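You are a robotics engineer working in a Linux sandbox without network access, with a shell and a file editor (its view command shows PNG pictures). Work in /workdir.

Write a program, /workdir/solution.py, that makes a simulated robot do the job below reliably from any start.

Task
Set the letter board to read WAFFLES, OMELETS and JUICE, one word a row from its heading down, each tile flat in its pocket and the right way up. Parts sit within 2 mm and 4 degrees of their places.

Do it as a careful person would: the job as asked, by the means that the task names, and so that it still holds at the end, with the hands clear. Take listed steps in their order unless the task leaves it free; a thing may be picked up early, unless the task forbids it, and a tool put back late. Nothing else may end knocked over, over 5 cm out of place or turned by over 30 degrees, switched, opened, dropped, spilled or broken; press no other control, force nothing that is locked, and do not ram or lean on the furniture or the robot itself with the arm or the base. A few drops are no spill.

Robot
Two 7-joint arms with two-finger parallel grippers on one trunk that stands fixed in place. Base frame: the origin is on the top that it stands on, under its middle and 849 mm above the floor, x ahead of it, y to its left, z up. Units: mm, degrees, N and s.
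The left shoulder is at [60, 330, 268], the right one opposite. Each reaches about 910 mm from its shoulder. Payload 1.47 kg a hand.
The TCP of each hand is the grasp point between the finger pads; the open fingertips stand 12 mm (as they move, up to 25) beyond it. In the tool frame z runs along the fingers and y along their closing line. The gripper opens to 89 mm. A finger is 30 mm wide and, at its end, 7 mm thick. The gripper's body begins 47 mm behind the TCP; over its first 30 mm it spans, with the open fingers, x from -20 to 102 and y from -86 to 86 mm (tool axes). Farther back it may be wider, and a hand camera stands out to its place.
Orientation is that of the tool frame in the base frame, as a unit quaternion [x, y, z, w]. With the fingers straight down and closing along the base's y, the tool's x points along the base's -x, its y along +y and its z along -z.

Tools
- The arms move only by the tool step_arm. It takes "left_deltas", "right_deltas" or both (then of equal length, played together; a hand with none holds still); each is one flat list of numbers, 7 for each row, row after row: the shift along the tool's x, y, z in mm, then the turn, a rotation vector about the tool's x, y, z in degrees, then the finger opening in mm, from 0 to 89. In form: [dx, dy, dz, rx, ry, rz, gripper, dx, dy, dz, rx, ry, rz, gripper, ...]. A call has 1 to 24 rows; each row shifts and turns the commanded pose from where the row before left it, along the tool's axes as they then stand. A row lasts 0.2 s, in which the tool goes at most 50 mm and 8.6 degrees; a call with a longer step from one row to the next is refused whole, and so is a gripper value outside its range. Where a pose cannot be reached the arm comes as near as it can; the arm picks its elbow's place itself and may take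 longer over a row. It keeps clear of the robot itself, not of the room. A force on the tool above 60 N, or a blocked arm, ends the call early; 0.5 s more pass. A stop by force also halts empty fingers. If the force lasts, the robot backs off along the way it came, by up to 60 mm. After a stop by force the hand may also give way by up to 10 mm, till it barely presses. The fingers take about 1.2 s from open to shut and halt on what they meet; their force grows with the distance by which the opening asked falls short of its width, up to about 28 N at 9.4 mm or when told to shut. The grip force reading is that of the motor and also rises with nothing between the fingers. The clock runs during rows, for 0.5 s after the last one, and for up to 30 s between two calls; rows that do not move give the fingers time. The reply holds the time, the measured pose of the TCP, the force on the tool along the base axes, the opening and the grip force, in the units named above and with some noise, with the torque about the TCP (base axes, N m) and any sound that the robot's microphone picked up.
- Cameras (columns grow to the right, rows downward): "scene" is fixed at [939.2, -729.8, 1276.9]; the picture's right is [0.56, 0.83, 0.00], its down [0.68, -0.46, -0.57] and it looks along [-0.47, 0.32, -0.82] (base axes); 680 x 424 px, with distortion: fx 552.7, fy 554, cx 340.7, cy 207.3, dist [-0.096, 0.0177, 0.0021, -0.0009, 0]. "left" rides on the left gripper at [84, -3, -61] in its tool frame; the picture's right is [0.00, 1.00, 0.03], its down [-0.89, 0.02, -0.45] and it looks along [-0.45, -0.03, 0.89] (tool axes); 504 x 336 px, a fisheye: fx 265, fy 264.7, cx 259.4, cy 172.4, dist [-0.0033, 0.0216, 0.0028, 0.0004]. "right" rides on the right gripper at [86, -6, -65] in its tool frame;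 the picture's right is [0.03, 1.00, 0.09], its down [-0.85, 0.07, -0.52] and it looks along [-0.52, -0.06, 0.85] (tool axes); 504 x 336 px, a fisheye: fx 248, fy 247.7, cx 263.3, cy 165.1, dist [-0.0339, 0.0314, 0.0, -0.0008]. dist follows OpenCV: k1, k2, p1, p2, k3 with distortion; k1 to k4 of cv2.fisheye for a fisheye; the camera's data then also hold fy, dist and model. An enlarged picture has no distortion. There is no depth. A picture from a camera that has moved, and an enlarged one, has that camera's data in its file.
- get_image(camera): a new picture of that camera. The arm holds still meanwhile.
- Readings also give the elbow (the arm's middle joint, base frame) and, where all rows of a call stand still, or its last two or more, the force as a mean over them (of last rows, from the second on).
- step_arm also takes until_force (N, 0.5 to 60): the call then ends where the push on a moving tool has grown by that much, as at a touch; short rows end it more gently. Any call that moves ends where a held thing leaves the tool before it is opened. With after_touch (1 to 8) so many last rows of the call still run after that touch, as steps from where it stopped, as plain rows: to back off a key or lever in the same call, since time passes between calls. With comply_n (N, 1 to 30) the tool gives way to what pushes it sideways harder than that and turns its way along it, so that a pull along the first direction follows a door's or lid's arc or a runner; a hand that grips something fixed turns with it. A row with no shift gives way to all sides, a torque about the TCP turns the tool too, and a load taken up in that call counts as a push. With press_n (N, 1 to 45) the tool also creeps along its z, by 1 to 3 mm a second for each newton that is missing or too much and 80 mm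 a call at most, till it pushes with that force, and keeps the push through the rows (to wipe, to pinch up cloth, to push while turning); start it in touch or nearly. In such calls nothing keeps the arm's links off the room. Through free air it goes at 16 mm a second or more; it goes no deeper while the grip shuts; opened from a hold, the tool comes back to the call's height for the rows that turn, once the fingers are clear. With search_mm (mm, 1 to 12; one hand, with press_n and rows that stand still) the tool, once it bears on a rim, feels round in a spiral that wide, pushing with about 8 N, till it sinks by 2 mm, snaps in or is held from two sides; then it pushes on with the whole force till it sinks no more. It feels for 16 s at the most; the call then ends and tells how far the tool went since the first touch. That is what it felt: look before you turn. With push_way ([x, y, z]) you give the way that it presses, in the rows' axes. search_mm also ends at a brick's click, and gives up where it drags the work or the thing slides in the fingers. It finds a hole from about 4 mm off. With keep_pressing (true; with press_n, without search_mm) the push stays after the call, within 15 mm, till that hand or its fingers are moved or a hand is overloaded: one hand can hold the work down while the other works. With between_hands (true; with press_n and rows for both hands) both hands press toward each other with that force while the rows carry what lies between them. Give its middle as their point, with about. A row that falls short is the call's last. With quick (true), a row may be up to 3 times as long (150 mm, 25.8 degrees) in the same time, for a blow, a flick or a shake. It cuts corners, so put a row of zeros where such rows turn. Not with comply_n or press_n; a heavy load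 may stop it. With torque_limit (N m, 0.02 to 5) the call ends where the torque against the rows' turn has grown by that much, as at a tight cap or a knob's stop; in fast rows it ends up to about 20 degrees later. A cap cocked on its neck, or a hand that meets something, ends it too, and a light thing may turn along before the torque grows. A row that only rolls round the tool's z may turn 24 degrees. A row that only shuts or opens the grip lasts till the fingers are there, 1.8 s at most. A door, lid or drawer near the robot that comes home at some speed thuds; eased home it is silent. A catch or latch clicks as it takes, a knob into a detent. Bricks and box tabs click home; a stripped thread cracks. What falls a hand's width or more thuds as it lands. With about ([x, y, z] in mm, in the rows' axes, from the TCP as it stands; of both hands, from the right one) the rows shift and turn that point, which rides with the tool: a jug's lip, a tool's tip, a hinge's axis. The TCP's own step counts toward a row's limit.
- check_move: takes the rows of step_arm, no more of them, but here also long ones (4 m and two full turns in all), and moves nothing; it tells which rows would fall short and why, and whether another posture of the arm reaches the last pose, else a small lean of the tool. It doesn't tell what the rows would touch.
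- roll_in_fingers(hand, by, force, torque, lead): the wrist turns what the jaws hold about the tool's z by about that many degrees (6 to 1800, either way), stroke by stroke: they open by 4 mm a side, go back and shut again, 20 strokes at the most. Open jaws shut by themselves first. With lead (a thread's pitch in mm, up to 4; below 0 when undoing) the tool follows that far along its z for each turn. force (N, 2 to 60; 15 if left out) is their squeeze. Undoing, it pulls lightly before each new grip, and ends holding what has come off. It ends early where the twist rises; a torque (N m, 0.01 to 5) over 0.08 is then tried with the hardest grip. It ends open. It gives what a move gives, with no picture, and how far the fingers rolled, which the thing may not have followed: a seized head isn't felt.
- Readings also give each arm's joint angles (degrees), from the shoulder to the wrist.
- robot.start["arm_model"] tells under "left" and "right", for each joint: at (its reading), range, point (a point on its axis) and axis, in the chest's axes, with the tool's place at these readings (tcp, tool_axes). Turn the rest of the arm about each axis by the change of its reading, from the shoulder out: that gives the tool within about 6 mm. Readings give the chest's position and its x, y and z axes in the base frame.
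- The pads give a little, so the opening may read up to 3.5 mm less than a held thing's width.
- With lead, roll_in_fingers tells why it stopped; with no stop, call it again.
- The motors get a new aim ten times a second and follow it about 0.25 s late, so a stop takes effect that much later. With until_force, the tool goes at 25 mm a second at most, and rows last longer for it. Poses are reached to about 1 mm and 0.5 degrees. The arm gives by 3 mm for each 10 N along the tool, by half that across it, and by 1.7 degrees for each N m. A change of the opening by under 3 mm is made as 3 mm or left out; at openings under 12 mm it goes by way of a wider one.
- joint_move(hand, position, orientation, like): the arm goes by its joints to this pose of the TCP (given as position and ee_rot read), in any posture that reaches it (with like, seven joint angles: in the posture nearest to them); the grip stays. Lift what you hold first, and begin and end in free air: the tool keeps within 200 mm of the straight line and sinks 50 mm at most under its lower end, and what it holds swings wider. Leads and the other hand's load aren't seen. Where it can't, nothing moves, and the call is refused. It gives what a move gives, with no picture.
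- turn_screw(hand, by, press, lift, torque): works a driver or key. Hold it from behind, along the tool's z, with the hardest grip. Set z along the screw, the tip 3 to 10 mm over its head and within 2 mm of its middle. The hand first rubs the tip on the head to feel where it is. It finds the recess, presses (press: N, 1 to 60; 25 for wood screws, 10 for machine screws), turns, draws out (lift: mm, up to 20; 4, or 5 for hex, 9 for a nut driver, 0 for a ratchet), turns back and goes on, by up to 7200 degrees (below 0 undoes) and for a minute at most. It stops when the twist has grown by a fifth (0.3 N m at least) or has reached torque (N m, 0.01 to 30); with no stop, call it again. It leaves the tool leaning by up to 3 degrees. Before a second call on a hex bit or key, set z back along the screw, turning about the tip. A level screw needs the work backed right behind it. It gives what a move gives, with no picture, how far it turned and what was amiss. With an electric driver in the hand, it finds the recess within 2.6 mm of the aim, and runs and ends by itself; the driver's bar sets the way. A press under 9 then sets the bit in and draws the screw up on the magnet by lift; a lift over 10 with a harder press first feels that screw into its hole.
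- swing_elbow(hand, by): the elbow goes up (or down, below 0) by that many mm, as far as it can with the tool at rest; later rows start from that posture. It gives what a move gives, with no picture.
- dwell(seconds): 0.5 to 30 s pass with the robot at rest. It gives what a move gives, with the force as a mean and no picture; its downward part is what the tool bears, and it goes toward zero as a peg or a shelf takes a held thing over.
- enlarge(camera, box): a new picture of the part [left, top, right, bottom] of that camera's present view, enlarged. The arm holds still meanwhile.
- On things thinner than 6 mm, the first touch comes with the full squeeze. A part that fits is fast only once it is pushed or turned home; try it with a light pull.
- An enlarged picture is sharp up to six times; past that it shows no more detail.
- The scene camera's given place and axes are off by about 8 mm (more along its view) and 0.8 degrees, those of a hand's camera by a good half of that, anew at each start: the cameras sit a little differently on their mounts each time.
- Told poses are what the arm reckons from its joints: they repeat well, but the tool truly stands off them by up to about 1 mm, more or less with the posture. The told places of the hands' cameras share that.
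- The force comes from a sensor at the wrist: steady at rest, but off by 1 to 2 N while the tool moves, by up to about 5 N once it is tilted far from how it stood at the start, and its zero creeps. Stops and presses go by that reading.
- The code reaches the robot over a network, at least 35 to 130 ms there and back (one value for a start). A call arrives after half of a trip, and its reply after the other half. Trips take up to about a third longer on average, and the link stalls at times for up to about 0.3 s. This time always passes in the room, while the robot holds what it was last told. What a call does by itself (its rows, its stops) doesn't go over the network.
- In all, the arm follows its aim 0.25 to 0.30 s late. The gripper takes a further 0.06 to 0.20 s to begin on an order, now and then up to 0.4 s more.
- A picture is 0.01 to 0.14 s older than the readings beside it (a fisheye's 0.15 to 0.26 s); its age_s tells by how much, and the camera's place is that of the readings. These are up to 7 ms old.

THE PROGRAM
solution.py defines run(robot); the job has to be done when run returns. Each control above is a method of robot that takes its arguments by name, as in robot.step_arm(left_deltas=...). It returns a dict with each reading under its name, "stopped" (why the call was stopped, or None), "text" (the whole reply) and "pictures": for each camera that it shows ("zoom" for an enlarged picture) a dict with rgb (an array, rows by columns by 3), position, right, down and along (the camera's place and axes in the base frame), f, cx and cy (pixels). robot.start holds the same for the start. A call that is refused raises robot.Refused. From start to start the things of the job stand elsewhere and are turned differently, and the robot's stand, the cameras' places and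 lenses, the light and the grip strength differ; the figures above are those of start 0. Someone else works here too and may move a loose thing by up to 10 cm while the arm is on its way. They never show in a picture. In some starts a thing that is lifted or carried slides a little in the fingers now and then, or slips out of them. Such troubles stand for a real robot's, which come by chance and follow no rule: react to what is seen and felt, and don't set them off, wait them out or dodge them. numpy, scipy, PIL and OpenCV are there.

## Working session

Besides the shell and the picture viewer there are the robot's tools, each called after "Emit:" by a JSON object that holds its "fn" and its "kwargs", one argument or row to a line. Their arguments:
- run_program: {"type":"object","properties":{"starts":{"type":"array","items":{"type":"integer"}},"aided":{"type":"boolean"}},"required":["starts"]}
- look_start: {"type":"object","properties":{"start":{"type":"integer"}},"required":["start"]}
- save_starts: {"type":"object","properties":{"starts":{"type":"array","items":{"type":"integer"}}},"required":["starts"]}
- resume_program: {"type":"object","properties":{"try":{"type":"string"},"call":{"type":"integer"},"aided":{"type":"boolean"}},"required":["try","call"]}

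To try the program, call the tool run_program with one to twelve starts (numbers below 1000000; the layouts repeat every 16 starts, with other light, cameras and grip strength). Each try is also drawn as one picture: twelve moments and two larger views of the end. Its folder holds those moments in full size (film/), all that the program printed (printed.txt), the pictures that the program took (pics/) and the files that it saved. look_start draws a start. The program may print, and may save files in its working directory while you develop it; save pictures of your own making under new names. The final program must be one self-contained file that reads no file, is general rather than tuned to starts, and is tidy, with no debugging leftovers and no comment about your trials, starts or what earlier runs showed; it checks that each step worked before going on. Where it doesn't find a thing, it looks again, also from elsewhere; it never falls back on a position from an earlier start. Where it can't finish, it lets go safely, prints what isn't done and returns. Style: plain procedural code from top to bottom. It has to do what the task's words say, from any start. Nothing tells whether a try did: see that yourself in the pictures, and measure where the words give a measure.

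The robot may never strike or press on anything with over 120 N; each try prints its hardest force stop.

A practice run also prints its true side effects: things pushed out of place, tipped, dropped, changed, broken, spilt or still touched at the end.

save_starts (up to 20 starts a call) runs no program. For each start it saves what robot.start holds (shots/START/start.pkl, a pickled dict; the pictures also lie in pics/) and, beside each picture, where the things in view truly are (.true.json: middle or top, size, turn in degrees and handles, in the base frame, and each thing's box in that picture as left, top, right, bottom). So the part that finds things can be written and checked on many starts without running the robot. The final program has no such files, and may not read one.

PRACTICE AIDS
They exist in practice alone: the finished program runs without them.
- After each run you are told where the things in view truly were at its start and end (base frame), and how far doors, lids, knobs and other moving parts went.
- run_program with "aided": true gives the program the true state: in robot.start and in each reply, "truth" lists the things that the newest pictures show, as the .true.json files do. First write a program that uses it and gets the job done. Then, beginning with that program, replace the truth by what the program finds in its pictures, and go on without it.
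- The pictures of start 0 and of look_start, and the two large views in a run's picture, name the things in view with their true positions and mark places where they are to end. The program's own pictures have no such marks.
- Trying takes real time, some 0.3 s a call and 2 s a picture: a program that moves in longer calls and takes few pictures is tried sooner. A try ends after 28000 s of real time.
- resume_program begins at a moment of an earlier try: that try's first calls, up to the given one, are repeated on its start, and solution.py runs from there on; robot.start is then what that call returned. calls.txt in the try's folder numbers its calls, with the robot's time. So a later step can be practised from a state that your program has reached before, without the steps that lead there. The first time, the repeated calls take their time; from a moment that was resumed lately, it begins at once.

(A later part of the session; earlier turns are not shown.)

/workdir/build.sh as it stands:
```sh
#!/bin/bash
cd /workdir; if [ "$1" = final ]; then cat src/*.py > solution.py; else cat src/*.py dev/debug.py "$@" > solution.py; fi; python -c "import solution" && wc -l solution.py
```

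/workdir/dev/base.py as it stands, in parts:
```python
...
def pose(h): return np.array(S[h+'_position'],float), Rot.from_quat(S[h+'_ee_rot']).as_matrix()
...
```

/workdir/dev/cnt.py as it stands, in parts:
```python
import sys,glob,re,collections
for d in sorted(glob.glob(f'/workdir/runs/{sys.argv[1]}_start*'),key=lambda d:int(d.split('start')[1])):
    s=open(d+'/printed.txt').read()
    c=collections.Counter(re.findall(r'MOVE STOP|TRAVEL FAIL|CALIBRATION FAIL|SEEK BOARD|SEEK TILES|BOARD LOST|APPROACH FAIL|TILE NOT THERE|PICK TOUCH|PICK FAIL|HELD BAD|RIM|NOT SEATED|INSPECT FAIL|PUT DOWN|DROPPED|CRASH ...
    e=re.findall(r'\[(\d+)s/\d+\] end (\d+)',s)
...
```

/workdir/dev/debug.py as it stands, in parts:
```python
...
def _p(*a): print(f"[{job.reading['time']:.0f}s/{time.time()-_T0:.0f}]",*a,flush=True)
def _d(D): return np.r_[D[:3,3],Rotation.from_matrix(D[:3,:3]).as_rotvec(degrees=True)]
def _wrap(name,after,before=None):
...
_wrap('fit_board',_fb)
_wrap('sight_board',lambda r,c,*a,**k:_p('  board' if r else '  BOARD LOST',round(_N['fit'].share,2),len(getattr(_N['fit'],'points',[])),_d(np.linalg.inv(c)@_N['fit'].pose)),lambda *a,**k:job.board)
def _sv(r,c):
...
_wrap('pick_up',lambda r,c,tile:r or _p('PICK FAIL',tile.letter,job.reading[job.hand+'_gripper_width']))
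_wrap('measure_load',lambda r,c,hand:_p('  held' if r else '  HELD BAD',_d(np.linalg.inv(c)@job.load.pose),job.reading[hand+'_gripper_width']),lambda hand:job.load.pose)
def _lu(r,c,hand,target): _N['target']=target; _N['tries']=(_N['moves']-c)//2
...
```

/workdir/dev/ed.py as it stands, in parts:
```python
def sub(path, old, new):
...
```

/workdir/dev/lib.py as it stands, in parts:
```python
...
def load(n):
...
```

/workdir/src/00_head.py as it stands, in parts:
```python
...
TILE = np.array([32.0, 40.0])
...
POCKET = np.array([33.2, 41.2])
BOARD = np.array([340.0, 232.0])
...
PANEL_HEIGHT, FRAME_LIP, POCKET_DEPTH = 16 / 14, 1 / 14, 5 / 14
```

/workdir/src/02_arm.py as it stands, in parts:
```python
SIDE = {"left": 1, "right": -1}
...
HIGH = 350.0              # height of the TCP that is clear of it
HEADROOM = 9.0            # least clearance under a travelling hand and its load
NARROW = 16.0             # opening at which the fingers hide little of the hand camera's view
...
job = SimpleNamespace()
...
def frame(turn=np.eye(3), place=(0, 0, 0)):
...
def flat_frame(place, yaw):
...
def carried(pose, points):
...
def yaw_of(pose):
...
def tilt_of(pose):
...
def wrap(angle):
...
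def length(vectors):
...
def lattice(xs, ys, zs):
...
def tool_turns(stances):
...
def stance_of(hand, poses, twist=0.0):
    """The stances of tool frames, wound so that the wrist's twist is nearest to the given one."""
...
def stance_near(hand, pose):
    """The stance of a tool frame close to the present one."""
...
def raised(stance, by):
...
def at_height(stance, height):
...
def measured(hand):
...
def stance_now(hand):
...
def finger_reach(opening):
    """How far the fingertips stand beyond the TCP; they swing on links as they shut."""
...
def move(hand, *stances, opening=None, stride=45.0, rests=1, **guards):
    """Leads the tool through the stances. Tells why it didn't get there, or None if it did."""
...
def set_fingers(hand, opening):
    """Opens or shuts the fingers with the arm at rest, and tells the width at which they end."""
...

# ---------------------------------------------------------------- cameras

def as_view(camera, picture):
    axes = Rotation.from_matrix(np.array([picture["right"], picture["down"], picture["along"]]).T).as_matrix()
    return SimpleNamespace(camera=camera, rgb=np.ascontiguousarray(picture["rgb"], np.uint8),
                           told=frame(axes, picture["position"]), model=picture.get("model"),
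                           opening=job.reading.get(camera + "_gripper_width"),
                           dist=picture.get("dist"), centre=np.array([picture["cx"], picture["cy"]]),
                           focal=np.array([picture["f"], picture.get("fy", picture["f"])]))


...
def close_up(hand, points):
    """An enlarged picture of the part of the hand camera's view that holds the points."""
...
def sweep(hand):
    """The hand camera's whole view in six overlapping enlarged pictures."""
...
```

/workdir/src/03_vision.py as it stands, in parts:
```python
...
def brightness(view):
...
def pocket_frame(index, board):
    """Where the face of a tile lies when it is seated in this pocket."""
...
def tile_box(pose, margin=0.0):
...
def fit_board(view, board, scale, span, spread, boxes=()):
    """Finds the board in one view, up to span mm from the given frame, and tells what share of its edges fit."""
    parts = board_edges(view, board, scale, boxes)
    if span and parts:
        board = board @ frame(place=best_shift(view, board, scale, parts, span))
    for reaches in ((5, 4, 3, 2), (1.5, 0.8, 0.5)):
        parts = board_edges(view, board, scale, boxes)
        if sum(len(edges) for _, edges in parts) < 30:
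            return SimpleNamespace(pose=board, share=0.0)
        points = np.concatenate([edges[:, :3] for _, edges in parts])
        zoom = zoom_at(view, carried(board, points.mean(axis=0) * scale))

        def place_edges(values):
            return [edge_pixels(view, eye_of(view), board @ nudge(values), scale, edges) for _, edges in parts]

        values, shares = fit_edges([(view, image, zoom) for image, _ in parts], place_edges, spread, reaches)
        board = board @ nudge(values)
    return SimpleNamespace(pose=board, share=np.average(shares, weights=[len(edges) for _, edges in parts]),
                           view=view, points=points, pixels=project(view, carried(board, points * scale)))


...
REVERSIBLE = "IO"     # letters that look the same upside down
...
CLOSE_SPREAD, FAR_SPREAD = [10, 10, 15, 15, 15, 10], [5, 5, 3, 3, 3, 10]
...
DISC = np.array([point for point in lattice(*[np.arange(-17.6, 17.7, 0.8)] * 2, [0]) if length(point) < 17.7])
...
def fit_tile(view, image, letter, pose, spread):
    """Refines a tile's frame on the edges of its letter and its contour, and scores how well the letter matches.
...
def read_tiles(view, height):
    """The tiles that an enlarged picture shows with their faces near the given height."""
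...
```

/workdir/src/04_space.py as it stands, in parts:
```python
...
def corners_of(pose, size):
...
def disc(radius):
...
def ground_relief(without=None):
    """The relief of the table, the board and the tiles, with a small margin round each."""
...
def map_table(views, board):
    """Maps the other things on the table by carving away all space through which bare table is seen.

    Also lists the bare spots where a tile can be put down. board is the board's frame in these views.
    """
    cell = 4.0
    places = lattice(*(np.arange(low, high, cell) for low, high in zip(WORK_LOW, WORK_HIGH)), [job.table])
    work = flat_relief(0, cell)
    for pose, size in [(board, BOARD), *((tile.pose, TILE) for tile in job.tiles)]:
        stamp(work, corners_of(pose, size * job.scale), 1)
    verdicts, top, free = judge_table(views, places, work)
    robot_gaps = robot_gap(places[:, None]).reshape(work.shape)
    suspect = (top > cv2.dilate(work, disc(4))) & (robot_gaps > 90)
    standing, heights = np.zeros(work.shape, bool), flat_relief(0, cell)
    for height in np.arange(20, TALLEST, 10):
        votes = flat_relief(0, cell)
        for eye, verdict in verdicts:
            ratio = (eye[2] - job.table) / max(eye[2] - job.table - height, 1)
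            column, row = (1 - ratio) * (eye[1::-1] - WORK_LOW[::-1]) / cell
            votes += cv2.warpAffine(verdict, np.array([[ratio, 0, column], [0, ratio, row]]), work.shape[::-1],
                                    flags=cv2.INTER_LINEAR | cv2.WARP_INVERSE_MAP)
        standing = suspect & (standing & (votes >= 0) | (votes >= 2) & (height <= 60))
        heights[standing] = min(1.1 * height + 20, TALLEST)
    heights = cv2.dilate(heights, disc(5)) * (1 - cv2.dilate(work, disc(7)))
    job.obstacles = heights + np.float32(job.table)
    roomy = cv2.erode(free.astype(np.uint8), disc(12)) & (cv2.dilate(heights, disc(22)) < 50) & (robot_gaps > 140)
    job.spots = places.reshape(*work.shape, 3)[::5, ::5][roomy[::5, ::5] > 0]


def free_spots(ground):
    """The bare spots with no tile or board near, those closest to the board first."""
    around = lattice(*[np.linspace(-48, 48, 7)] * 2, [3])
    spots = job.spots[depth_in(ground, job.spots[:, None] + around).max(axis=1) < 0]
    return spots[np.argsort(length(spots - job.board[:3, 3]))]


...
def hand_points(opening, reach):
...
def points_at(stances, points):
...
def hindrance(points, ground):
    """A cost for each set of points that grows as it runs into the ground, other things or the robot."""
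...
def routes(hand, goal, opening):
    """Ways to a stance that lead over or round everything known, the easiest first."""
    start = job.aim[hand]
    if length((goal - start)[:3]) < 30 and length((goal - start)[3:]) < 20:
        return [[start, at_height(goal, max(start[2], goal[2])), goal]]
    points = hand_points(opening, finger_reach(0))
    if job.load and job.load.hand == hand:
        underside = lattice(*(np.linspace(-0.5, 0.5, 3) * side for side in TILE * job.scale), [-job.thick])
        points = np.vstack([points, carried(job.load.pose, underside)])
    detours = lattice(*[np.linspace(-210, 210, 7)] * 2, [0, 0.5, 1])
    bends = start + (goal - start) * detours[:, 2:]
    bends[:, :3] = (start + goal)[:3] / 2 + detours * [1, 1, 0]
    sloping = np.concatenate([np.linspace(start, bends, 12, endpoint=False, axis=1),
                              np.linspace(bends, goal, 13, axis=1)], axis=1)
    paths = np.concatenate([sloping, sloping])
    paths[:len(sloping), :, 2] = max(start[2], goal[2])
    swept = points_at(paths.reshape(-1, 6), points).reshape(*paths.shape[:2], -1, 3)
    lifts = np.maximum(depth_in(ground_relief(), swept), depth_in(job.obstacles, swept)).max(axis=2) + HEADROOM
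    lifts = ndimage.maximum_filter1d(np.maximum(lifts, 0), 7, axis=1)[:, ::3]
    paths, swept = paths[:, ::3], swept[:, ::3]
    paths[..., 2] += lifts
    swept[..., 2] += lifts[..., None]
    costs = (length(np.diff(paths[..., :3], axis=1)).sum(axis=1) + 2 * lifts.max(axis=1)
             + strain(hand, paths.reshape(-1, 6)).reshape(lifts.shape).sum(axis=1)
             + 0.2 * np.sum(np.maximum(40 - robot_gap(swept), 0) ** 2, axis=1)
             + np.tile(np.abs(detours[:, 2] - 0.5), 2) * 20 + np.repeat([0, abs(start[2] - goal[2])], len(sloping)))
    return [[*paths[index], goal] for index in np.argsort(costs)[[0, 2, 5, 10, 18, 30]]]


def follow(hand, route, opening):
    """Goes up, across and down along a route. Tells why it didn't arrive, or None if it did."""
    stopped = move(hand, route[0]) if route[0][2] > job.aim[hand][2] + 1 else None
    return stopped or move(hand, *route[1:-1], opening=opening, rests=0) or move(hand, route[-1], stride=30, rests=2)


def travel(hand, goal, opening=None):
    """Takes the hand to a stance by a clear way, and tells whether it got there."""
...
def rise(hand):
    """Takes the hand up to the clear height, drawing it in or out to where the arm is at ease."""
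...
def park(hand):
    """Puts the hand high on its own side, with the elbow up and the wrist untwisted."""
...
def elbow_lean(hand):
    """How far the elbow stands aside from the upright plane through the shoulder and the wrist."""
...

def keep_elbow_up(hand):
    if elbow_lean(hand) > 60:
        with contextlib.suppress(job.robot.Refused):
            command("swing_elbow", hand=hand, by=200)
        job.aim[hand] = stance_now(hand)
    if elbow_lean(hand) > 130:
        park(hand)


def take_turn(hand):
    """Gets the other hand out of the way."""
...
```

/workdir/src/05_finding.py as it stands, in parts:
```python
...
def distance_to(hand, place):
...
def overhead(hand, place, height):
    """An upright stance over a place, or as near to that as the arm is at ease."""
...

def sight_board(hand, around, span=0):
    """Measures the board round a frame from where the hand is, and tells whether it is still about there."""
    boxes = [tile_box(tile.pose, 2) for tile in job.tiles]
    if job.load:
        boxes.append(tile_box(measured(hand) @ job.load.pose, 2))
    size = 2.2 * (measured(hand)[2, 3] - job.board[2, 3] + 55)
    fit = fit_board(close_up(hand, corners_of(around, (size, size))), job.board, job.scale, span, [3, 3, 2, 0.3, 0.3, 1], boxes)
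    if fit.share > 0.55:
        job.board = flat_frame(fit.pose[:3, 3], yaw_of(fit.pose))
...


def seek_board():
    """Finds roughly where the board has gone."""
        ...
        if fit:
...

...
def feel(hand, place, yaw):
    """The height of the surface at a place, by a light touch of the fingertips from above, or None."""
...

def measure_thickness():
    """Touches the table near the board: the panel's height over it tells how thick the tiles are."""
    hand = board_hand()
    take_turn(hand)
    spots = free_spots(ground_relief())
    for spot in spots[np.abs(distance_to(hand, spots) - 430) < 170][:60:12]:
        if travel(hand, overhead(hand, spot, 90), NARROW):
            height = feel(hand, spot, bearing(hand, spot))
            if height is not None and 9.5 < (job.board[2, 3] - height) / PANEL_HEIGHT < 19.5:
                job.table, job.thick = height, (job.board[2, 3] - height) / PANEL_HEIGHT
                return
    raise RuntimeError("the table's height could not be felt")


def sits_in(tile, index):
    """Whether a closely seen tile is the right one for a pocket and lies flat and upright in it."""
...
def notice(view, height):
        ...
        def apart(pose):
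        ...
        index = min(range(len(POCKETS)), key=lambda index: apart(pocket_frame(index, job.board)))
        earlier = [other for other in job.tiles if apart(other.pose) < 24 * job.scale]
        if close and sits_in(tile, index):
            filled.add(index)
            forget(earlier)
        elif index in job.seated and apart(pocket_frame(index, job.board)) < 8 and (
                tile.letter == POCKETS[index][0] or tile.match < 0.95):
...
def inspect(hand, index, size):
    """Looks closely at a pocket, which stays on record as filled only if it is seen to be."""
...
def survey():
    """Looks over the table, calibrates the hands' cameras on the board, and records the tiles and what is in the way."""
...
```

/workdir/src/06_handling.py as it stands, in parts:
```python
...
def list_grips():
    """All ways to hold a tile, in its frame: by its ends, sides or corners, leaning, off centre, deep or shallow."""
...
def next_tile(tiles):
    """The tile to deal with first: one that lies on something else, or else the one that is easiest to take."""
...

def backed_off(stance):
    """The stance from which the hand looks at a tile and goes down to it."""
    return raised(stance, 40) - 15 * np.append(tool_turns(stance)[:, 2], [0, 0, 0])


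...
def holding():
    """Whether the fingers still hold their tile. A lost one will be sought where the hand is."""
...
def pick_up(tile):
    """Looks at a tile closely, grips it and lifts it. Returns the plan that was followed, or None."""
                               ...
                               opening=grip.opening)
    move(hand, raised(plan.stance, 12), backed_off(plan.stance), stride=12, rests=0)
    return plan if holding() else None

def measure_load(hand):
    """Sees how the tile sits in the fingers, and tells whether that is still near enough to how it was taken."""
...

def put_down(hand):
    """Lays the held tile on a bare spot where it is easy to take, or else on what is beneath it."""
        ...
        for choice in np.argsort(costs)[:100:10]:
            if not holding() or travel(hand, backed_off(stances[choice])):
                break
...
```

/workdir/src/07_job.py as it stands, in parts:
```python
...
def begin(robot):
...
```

```bash
cd /workdir/dev && python - <<'EOF'
from ed import sub
def cut(path,a,b,new):
    path='/workdir/'+path; s=open(path).read(); i=s.index(a); j=s.index(b,i) if b else len(s)
    open(path,'w').write(s[:i]+new+s[j:])
open('/workdir/dev/ed.py','a').write('''
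def cut(path,a,b,new):
    path='/workdir/'+path; s=open(path).read(); i=s.index(a); j=s.index(b,i) if b else len(s)
    open(path,'w').write(s[:i]+new+s[j:])
''')
sub('src/02_arm.py','''centre=np.array([picture["cx"], picture["cy"]]),''','''centre=np.array([picture["cx"], picture["cy"]]) + PIXEL_ORIGIN,''')
sub('src/02_arm.py','''# ---------------------------------------------------------------- cameras
''','''# ---------------------------------------------------------------- cameras

PIXEL_ORIGIN = -0.3       # where the told pixel coordinates begin, in array indices

''')
cut('src/05_finding.py','def sight_board','def seek_board','''def refit_board(view, span, spread):
    """Renews the board's frame from a view, and tells whether it is still about where it was."""
    boxes = [tile_box(tile.pose, 2) for tile in job.tiles]
    if job.load:
        boxes.append(tile_box(measured(job.load.hand) @ job.load.pose, 2))
    fit = fit_board(view, job.board, job.scale, span, spread, boxes)
    if fit.share > 0.55:
        job.board = flat_frame(fit.pose[:3, 3], yaw_of(fit.pose))
    return fit.share > 0.55


def sight_board(hand, around, span=0):
    """Measures the board in a wide look round a frame, from where the hand is."""
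    size = 2.2 * (measured(hand)[2, 3] - job.board[2, 3] + 55)
    return refit_board(close_up(hand, corners_of(around, (size, size))), span, [3, 3, 2, 0.3, 0.3, 1])


''')
sub('src/03_vision.py','in parts) < 30:','in parts) < 24:')
cut('src/06_handling.py','def measure_load','def put_down','''def measure_load(view):
    """Sees how the tile sits in the fingers, and tells whether that is still near enough to how it was taken."""
    expected = measured(job.load.hand) @ job.load.pose
    for tile in read_tiles(view, expected[2, 3]):
        if tile.letter in REVERSIBLE and abs(wrap(yaw_of(tile.pose) - yaw_of(expected))) > 90:
            tile = fit_tile(view, brightness(view), tile.letter, tile.pose @ flat_frame((0, 0, 0), 180), CLOSE_SPREAD)
        offset = np.linalg.inv(expected) @ tile.pose
        if tile.letter == job.load.letter and length(offset[:3, 3]) < 12 and max(tilt_of(offset), abs(yaw_of(offset))) < 12:
            job.load.pose = job.load.pose @ offset
            return True
    return False


def line_up(hand, target):
    """Brings the held tile exactly to a frame. Each move ends a little off, so the hand comes anew till it is right."""
    stance = stance_near(hand, target @ np.linalg.inv(job.load.pose))
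    underside = frame(place=(0, 0, -job.thick))
    for attempt in range(8):
        aside = job.chance.choice([-1, 1], 6) * [2, 2, 0, 1, 0, 0]
        if move(hand, at_height(stance, job.aim[hand][2]) + aside) or move(hand, stance, stride=5, until_force=6):
            return False
        miss = corners_of(measured(hand) @ job.load.pose @ underside, TILE) - corners_of(target @ underside, TILE)
        if np.abs(miss @ target[:3, :2]).max() < 0.3 + 0.04 * attempt:
            break
    return True


def let_go(hand):
    set_fingers(hand, job.load.opening)
    job.load = None
    move(hand, backed_off(job.aim[hand]), stride=15, rests=2)


def seat_tile(hand, index):
    """Lowers the held tile into its pocket and lets go. Where it lands on the rim, it is measured and tried anew."""
    depth = POCKET_DEPTH * job.thick
    for shift in ((0, 0), (0, 0), (0.4, 0.4), (-0.4, -0.4), (0.4, -0.4), (-0.4, 0.4)):
        # The tile waits a little short of the pocket, so that the camera sees both.
        pocket = pocket_frame(index, job.board)
        hover = raised(stance_of(hand, pocket @ np.linalg.inv(job.load.pose)), job.thick + HEADROOM + 1)
        hover[:3] -= 25 * job.scale * flat_frame((0, 0, 0), hover[3])[:3, 0]
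        if not (travel(hand, hover) and holding()):
            return
        view = close_up(hand, np.vstack([corners_of(pose, (58, 58)) for pose in (pocket, measured(hand) @ job.load.pose)]))
        if not measure_load(view):
            return
        if not sight_board(hand, pocket):
            job.board_moved = True
            return
        refit_board(view, 0, [1, 1, 0.3, 0.02, 0.02, 0.1])
        pocket = pocket_frame(index, job.board)
        if not (line_up(hand, pocket @ frame(place=(*shift, job.thick - depth + 2))) and holding()):
            return
        seat_height = (pocket @ np.linalg.inv(job.load.pose))[2, 3]
        move(hand, at_height(job.aim[hand], seat_height - 3), stride=1.5, until_force=4)
        if not holding():
            return
        if stance_now(hand)[2] < seat_height + 0.55 * depth:
            let_go(hand)
            inspect(hand, index, 90)
            return
        move(hand, at_height(job.aim[hand], hover[2]), stride=10)


''')
sub('src/06_handling.py','''def backed_off(stance):
    """The stance from which the hand looks at a tile and goes down to it."""
    return raised(stance, 40) - 15 * np.append(tool_turns(stance)[:, 2], [0, 0, 0])
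''','''def backed_off(stance, height=55.0):
    """A stance on the line along which the hand goes down to a tile, and up again."""
    way = (0, 0, 8) - 3 * tool_turns(stance)[:, 2]
    return stance + np.append(way * height / way[2], [0, 0, 0])
''')
sub('src/06_handling.py','''    move(hand, raised(plan.stance, 12), backed_off(plan.stance), stride=12, rests=0)''','''    move(hand, backed_off(plan.stance, job.thick + 6), stride=8)''')
sub('src/06_handling.py','''travel(hand, backed_off(stances[choice])):''','''travel(hand, backed_off(stances[choice], job.thick + 6)):''')
sub('src/04_space.py','''+ np.tile(np.abs(detours[:, 2] - 0.5), 2) * 20 + np.repeat([0, abs(start[2] - goal[2])], len(sloping)))''','''+ 20 * np.tile(np.abs(detours[:, 2] - 0.5), 2) + (2 if job.load else -2) * heights)''')
sub('src/04_space.py','''    swept = points_at(paths.reshape(-1, 6), points)''','''    heights = paths[..., 2].mean(axis=1)      # an empty hand keeps high, while a tile is carried low
    swept = points_at(paths.reshape(-1, 6), points)''')
sub('src/04_space.py','''    return stopped or move(hand, *route[1:-1], opening=opening, rests=0) or move(hand, route[-1], stride=30, rests=2)''','''    stopped = stopped or move(hand, *route[1:-1], opening=opening, stride=25 if job.load else 45, rests=0)
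    return stopped or move(hand, route[-1], stride=30, rests=2)''')
sub('src/04_space.py','''def keep_elbow_up(hand):
''','''def mend_posture(hand):
    """Swings a sagging elbow up again, and sets an arm anew whose shoulder or wrist has turned over."""
''')
sub('src/04_space.py','''    if elbow_lean(hand) > 130:''','''    if elbow_lean(hand) > 130 or np.abs(job.reading[hand + "_joint angles"])[[2, 4]].max() > 110:''')
sub('src/07_job.py','keep_elbow_up','mend_posture')
sub('dev/debug.py','keep_elbow_up','mend_posture')
sub('dev/debug.py',"""lambda r,c,hand:_p('  held' if r else '  HELD BAD',_d(np.linalg.inv(c)@job.load.pose),job.reading[hand+'_gripper_width']),lambda hand:job.load.pose)""","""lambda r,c,v:_p('  held' if r else '  HELD BAD',_d(np.linalg.inv(c)@job.load.pose),v.opening),lambda v:job.load.pose)""")
sub('dev/debug.py',"_wrap('sight_board',lambda r,c,*a,**k:_p('  board' if r else '  BOARD LOST',","_wrap('refit_board',lambda r,c,v,span,sp:_p(('  board' if r else '  BOARD LOST') if sp[0]>1 else ('  pocket' if r else '  POCKET LOST'),")
# spots
sub('src/04_space.py','''    roomy = cv2.erode(free.astype(np.uint8), disc(12)) & (cv2.dilate(heights, disc(22)) < 50) & (robot_gaps > 140)
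    job.spots = places.reshape(*work.shape, 3)[::5, ::5][roomy[::5, ::5] > 0]''','''    roomy = cv2.erode(free.astype(np.uint8), disc(9)) & cv2.erode(top, disc(10))
    roomy &= (cv2.dilate(heights, disc(12)) < 50) & (robot_gaps > 100)
    job.spots = places.reshape(*work.shape, 3)[::5, ::5][roomy[::5, ::5] > 0]''')
sub('src/04_space.py','''def free_spots(ground):
    """The bare spots with no tile or board near, those closest to the board first."""
    around = lattice(*[np.linspace(-48, 48, 7)] * 2, [3])''','''def free_spots(ground, room):
    """The bare spots with that much room to the board and the tiles, those closest to the board first."""
    around = DISC[::9] * room / length(DISC).max() + (0, 0, 3)''')
cut('src/05_finding.py','def measure_thickness','def sits_in','''def measure_thickness():
    """Touches the table near the board: the panel's height over it tells how thick the tiles are."""
    ground, points = ground_relief(), hand_points(NARROW, finger_reach(NARROW))
    for room, hand in itertools.product((55, 32), job.calibrated[::-1]):
        stances = [overhead(hand, spot, spot[2] + 30) for spot in free_spots(ground, room) if 220 < distance_to(hand, spot) < 650]
        for stance in [stance for stance in stances if hindrance(points_at(stance, points), ground) == 0][:24:8]:
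            take_turn(hand)
            height = feel(hand, (*stance[:2], job.table), stance[3]) if travel(hand, raised(stance, 60), NARROW) else None
            if height is not None and 9.5 < (job.board[2, 3] - height) / PANEL_HEIGHT < 19.5:
                job.table, job.thick = height, (job.board[2, 3] - height) / PANEL_HEIGHT
                return
    raise RuntimeError("the table's height could not be felt")


''')
sub('src/05_finding.py','''        earlier = [other for other in job.tiles if apart(other.pose) < 24 * job.scale]
''','''        earlier = [other for other in job.tiles if apart(other.pose) < 24 * job.scale or apart(other.pose) < 45
                   and other.letter == tile.letter and abs(wrap(yaw_of(other.pose) - yaw_of(tile.pose))) < 6
                   and min(tile.trust, other.trust) < 1]
''')
sub('src/05_finding.py','''apart(pocket_frame(index, job.board)) < 8 and (''','''apart(pocket_frame(index, job.board)) < (8 if tile.trust > 1 else 25) and (''')
EOF
cat > exp_blank.py <<'EOF'
def run(robot):
    begin(robot); D=[]
    try:
        for hand in SIDE: rise(hand)
        for hand in sorted(SIDE, key=lambda hand: -SIDE[hand] * job.aim[hand][1]): park(hand)
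        survey(); job.grips=list_grips(); rng=np.random.default_rng(int(abs(job.board[0,3])*10))
        places=[]
        for k in range(15):
            mend_posture(job.hand)
            plan=pick_up(next_tile(job.tiles))
            if not plan: continue
            hand=plan.hand
            if k<7 and plan.pocket is not None: seat_tile(hand,plan.pocket)
            elif k>=7:
                for _ in range(40):
                    sp=free_spots(ground_relief(),60)[:80]
                    place=sp[rng.integers(len(sp))] if k<11 else carried(job.board,rng.uniform(-1,1,3)*[165,110,0]*job.scale)
                    if any(length(place[:2]-q[:2])<65 for q in places) or not 330<distance_to(hand,place)<650: continue
                    st=overhead(hand,place,place[2]+rng.uniform(65,95)); st[4]=rng.uniform(55,92); st[3]+=rng.uniform(-25,25)
                    if travel(hand,at_height(overhead(hand,job.aim[hand],150),150)) and travel(hand,st):
                        set_fingers(hand,70); job.load=None; places.append(place); move(hand,raised(st,60)); travel(hand,overhead(hand,place,170)); break
            if holding(): put_down(hand)
        _en=robot.enlarge
        def shot(hand,box):
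            r=_en(camera=hand,box=[int(e) for e in box]); v=as_view(hand,r['pictures']['zoom']); D.append((v,r.get('truth'))); return v
        globals()['enlarged']=shot
        for i,place in enumerate(places):
            hand=job.calibrated[i*len(job.calibrated)//len(places)]; take_turn(hand)
            if i%2==0 and travel(hand,overhead(hand,place,(190,HIGH)[i%4==2])+[0,0,0,rng.uniform(-90,90),0,0],NARROW): sweep(hand)
            if travel(hand,overhead(hand,place,120)+[0,0,0,rng.uniform(-130,130),0,0],60): close_up(hand,corners_of(frame(place=place),(160,160)))
    except Exception: traceback.print_exc(); print('CRASH')
    pickle.dump((D,{k:v for k,v in vars(job).items() if k in('board','scale','thick','table','mount','bracket','tiles','obstacles','spots','calibrated','shoulder','seated')}),open('blank.pkl','wb'))
    _p('end',len(job.seated),0); print(' '*2500)
EOF
cd ..; ./build.sh dev/exp_blank.py; sed -i 's/BOARD LOST|/BOARD LOST|POCKET LOST|/' dev/cnt.py
```

```text
1565 solution.py
```

Emit:
{"fn": "run_program", "kwargs": {
  "starts": [15,10,5,4],
  "aided": true
}}

```text
start 15: the program ran to its end; ended at 157 s after 169 calls; force stops 0; side effects: none; picture: runs/020_start15/film.png
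truly, at the start (base frame, mm): letter board middle [334.0, -6.0, 4.0], turned 91.0 degrees; letter tile middle [197.0, -243.0, 2.0], turned -85.0 degrees; letter tile middle [512.0, 238.0, 2.0], turned 66.0 degrees; letter tile middle [458.0, -328.0, 2.0], turned 22.0 degrees; letter tile middle [329.0, 352.0, 2.0], turned -144.0 degrees; letter tile middle [364.0, -405.0, 2.0], turned 175.0 degrees; letter tile middle [273.0, -240.0, 2.0], turned 162.0 degrees; letter tile middle [400.0, -287.0, 2.0], turned 166.0 degrees; letter tile middle [570.0, -423.0, 2.0], turned 115.0 degrees; letter tile middle [595.0, 148.0, 2.0], turned -7.0 degrees; letter tile middle [368.0, 227.0, 2.0], turned -134.0 degrees; letter tile middle [131.0, -215.0, 2.0], turned 76.0 degrees; letter tile middle [411.0, 316.0, 2.0], turned -112.0 degrees; letter tile middle [255.0, -347.0, 2.0], turned -1.0 degrees; letter tile middle [345.0, -251.0, 2.0], turned 178.0 degrees; letter tile middle [68.0, 166.0, 2.0], turned 138.0 degrees
truly, at the end (base frame, mm): letter board middle [334.0, -6.0, 4.0], turned 91.0 degrees; letter tile middle [197.0, -243.0, 2.0], turned -85.0 degrees; letter tile middle [512.0, 238.0, 2.0], turned 66.0 degrees; letter tile middle [458.0, -328.0, 2.0], turned 22.0 degrees; letter tile middle [329.0, 352.0, 2.0], turned -144.0 degrees; letter tile middle [364.0, -405.0, 2.0], turned 175.0 degrees; letter tile middle [273.0, -240.0, 2.0], turned 162.0 degrees; letter tile middle [400.0, -287.0, 2.0], turned 166.0 degrees; letter tile middle [570.0, -423.0, 2.0], turned 115.0 degrees; letter tile middle [595.0, 148.0, 2.0], turned -7.0 degrees; letter tile middle [368.0, 227.0, 2.0], turned -134.0 degrees; letter tile middle [131.0, -215.0, 2.0], turned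 76.0 degrees; letter tile middle [411.0, 316.0, 2.0], turned -112.0 degrees; letter tile middle [255.0, -347.0, 2.0], turned -1.0 degrees; letter tile middle [345.0, -251.0, 2.0], turned 178.0 degrees; letter tile middle [68.0, 166.0, 2.0], turned 138.0 degrees

start 10: the program ran to its end; ended at 100 s after 145 calls; force stops 0; side effects: none; picture: runs/020_start10/film.png
truly, at the start (base frame, mm): letter board middle [315.0, 397.0, 5.0], turned -78.0 degrees; letter tile middle [213.0, 662.0, 4.0], turned -170.0 degrees; letter tile middle [123.0, 444.0, 4.0], turned -150.0 degrees; letter tile middle [548.0, 242.0, 4.0], turned -58.0 degrees; letter tile middle [111.0, 564.0, 4.0], turned -26.0 degrees; letter tile middle [344.0, 160.0, 4.0], turned 90.0 degrees; letter tile middle [286.0, 601.0, 4.0], turned -55.0 degrees; letter tile middle [48.0, 591.0, 4.0], turned -54.0 degrees; letter tile middle [108.0, 244.0, 4.0], turned -155.0 degrees; letter tile middle [366.0, 599.0, 4.0], turned 0.0 degrees; letter tile middle [114.0, 682.0, 4.0], turned -152.0 degrees; letter tile middle [504.0, 318.0, 4.0], turned -44.0 degrees; letter tile middle [417.0, 196.0, 4.0], turned -70.0 degrees; letter tile middle [231.0, 109.0, 4.0], turned -75.0 degrees; letter tile middle [173.0, 596.0, 4.0], turned -58.0 degrees; letter tile middle [289.0, 665.0, 4.0], turned 166.0 degrees
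truly, at the end (base frame, mm): letter board middle [315.0, 397.0, 5.0], turned -78.0 degrees; letter tile middle [213.0, 662.0, 4.0], turned -170.0 degrees; letter tile middle [123.0, 444.0, 4.0], turned -150.0 degrees; letter tile middle [548.0, 242.0, 4.0], turned -58.0 degrees; letter tile middle [111.0, 564.0, 4.0], turned -26.0 degrees; letter tile middle [344.0, 160.0, 4.0], turned 90.0 degrees; letter tile middle [286.0, 601.0, 4.0], turned -55.0 degrees; letter tile middle [48.0, 591.0, 4.0], turned -54.0 degrees; letter tile middle [108.0, 244.0, 4.0], turned -155.0 degrees; letter tile middle [366.0, 599.0, 4.0], turned 0.0 degrees; letter tile middle [114.0, 682.0, 4.0], turned -152.0 degrees; letter tile middle [504.0, 318.0, 4.0], turned -44.0 degrees; letter tile middle [417.0, 196.0, 4.0], turned -70.0 degrees; letter tile middle [231.0, 109.0, 4.0], turned -75.0 degrees; letter tile middle [173.0, 596.0, 4.0], turned -58.0 degrees; letter tile middle [289.0, 665.0, 4.0], turned 166.0 degrees

start 5: the program ran to its end; ended at 181 s after 194 calls; force stops 0; side effects: none; picture: runs/020_start5/film.png
truly, at the start (base frame, mm): letter board middle [278.0, -21.0, 1.0], turned 83.0 degrees; letter tile middle [346.0, -290.0, 0.0], turned -29.0 degrees; letter tile middle [654.0, -275.0, 0.0], turned -70.0 degrees; letter tile middle [234.0, -265.0, 0.0], turned -13.0 degrees; letter tile middle [213.0, -335.0, 0.0], turned -119.0 degrees; letter tile middle [292.0, 358.0, 0.0], turned -50.0 degrees; letter tile middle [478.0, 273.0, 0.0], turned -51.0 degrees; letter tile middle [408.0, -344.0, 0.0], turned -43.0 degrees; letter tile middle [286.0, 196.0, 0.0], turned 153.0 degrees; letter tile middle [381.0, -235.0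, 0.0], turned 105.0 degrees; letter tile middle [312.0, -228.0, 0.0], turned 108.0 degrees; letter tile middle [157.0, -260.0, 0.0], turned 172.0 degrees; letter tile middle [451.0, -148.0, 0.0], turned -14.0 degrees; letter tile middle [321.0, 268.0, 0.0], turned -153.0 degrees; letter tile middle [444.0, 442.0, 0.0], turned -146.0 degrees; letter tile middle [185.0, 331.0, 0.0], turned 63.0 degrees
truly, at the end (base frame, mm): letter board middle [200.0, -15.0, 1.0], turned 83.0 degrees; letter tile middle [346.0, -290.0, 0.0], turned -29.0 degrees; letter tile middle [654.0, -275.0, 0.0], turned -70.0 degrees; letter tile middle [234.0, -265.0, 0.0], turned -13.0 degrees; letter tile middle [213.0, -335.0, 0.0], turned -119.0 degrees; letter tile middle [292.0, 358.0, 0.0], turned -50.0 degrees; letter tile middle [478.0, 273.0, 0.0], turned -51.0 degrees; letter tile middle [408.0, -344.0, 0.0], turned -43.0 degrees; letter tile middle [286.0, 196.0, 0.0], turned 153.0 degrees; letter tile middle [381.0, -235.0, 0.0], turned 105.0 degrees; letter tile middle [312.0, -228.0, 0.0], turned 108.0 degrees; letter tile middle [157.0, -260.0, 0.0], turned 172.0 degrees; letter tile middle [451.0, -148.0, 0.0], turned -14.0 degrees; letter tile middle [321.0, 268.0, 0.0], turned -153.0 degrees; letter tile middle [444.0, 442.0, 0.0], turned -146.0 degrees; letter tile middle [185.0, 331.0, 0.0], turned 63.0 degrees

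start 4: the program ran to its end; ended at 143 s after 168 calls; force stops 0; side effects: none; picture: runs/020_start4/film.png
truly, at the start (base frame, mm): letter board middle [382.0, 47.0, 8.0], turned 92.0 degrees; letter tile middle [620.0, 255.0, 6.0], turned -173.0 degrees; letter tile middle [123.0, -244.0, 6.0], turned 109.0 degrees; letter tile middle [617.0, 543.0, 6.0], turned 154.0 degrees; letter tile middle [403.0, -348.0, 6.0], turned -162.0 degrees; letter tile middle [307.0, -286.0, 6.0], turned 139.0 degrees; letter tile middle [503.0, 278.0, 6.0], turned -176.0 degrees; letter tile middle [417.0, -264.0, 6.0], turned 167.0 degrees; letter tile middle [358.0, -200.0, 6.0], turned 80.0 degrees; letter tile middle [591.0, -253.0, 6.0], turned -63.0 degrees; letter tile middle [515.0, 365.0, 6.0], turned -115.0 degrees; letter tile middle [372.0, 458.0, 6.0], turned 173.0 degrees; letter tile middle [208.0, 269.0, 6.0], turned -54.0 degrees; letter tile middle [94.0, 192.0, 6.0], turned 112.0 degrees; letter tile middle [203.0, -152.0, 6.0], turned 159.0 degrees; letter tile middle [420.0, -196.0, 6.0], turned -179.0 degrees
truly, at the end (base frame, mm): letter board middle [382.0, 47.0, 8.0], turned 92.0 degrees; letter tile middle [620.0, 255.0, 6.0], turned -173.0 degrees; letter tile middle [123.0, -244.0, 6.0], turned 109.0 degrees; letter tile middle [617.0, 543.0, 6.0], turned 154.0 degrees; letter tile middle [403.0, -348.0, 6.0], turned -162.0 degrees; letter tile middle [307.0, -286.0, 6.0], turned 139.0 degrees; letter tile middle [503.0, 278.0, 6.0], turned -176.0 degrees; letter tile middle [417.0, -264.0, 6.0], turned 167.0 degrees; letter tile middle [358.0, -200.0, 6.0], turned 80.0 degrees; letter tile middle [591.0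, -253.0, 6.0], turned -63.0 degrees; letter tile middle [515.0, 365.0, 6.0], turned -115.0 degrees; letter tile middle [372.0, 458.0, 6.0], turned 173.0 degrees; letter tile middle [208.0, 269.0, 6.0], turned -54.0 degrees; letter tile middle [94.0, 192.0, 6.0], turned 112.0 degrees; letter tile middle [203.0, -152.0, 6.0], turned 159.0 degrees; letter tile middle [420.0, -196.0, 6.0], turned -179.0 degrees
```

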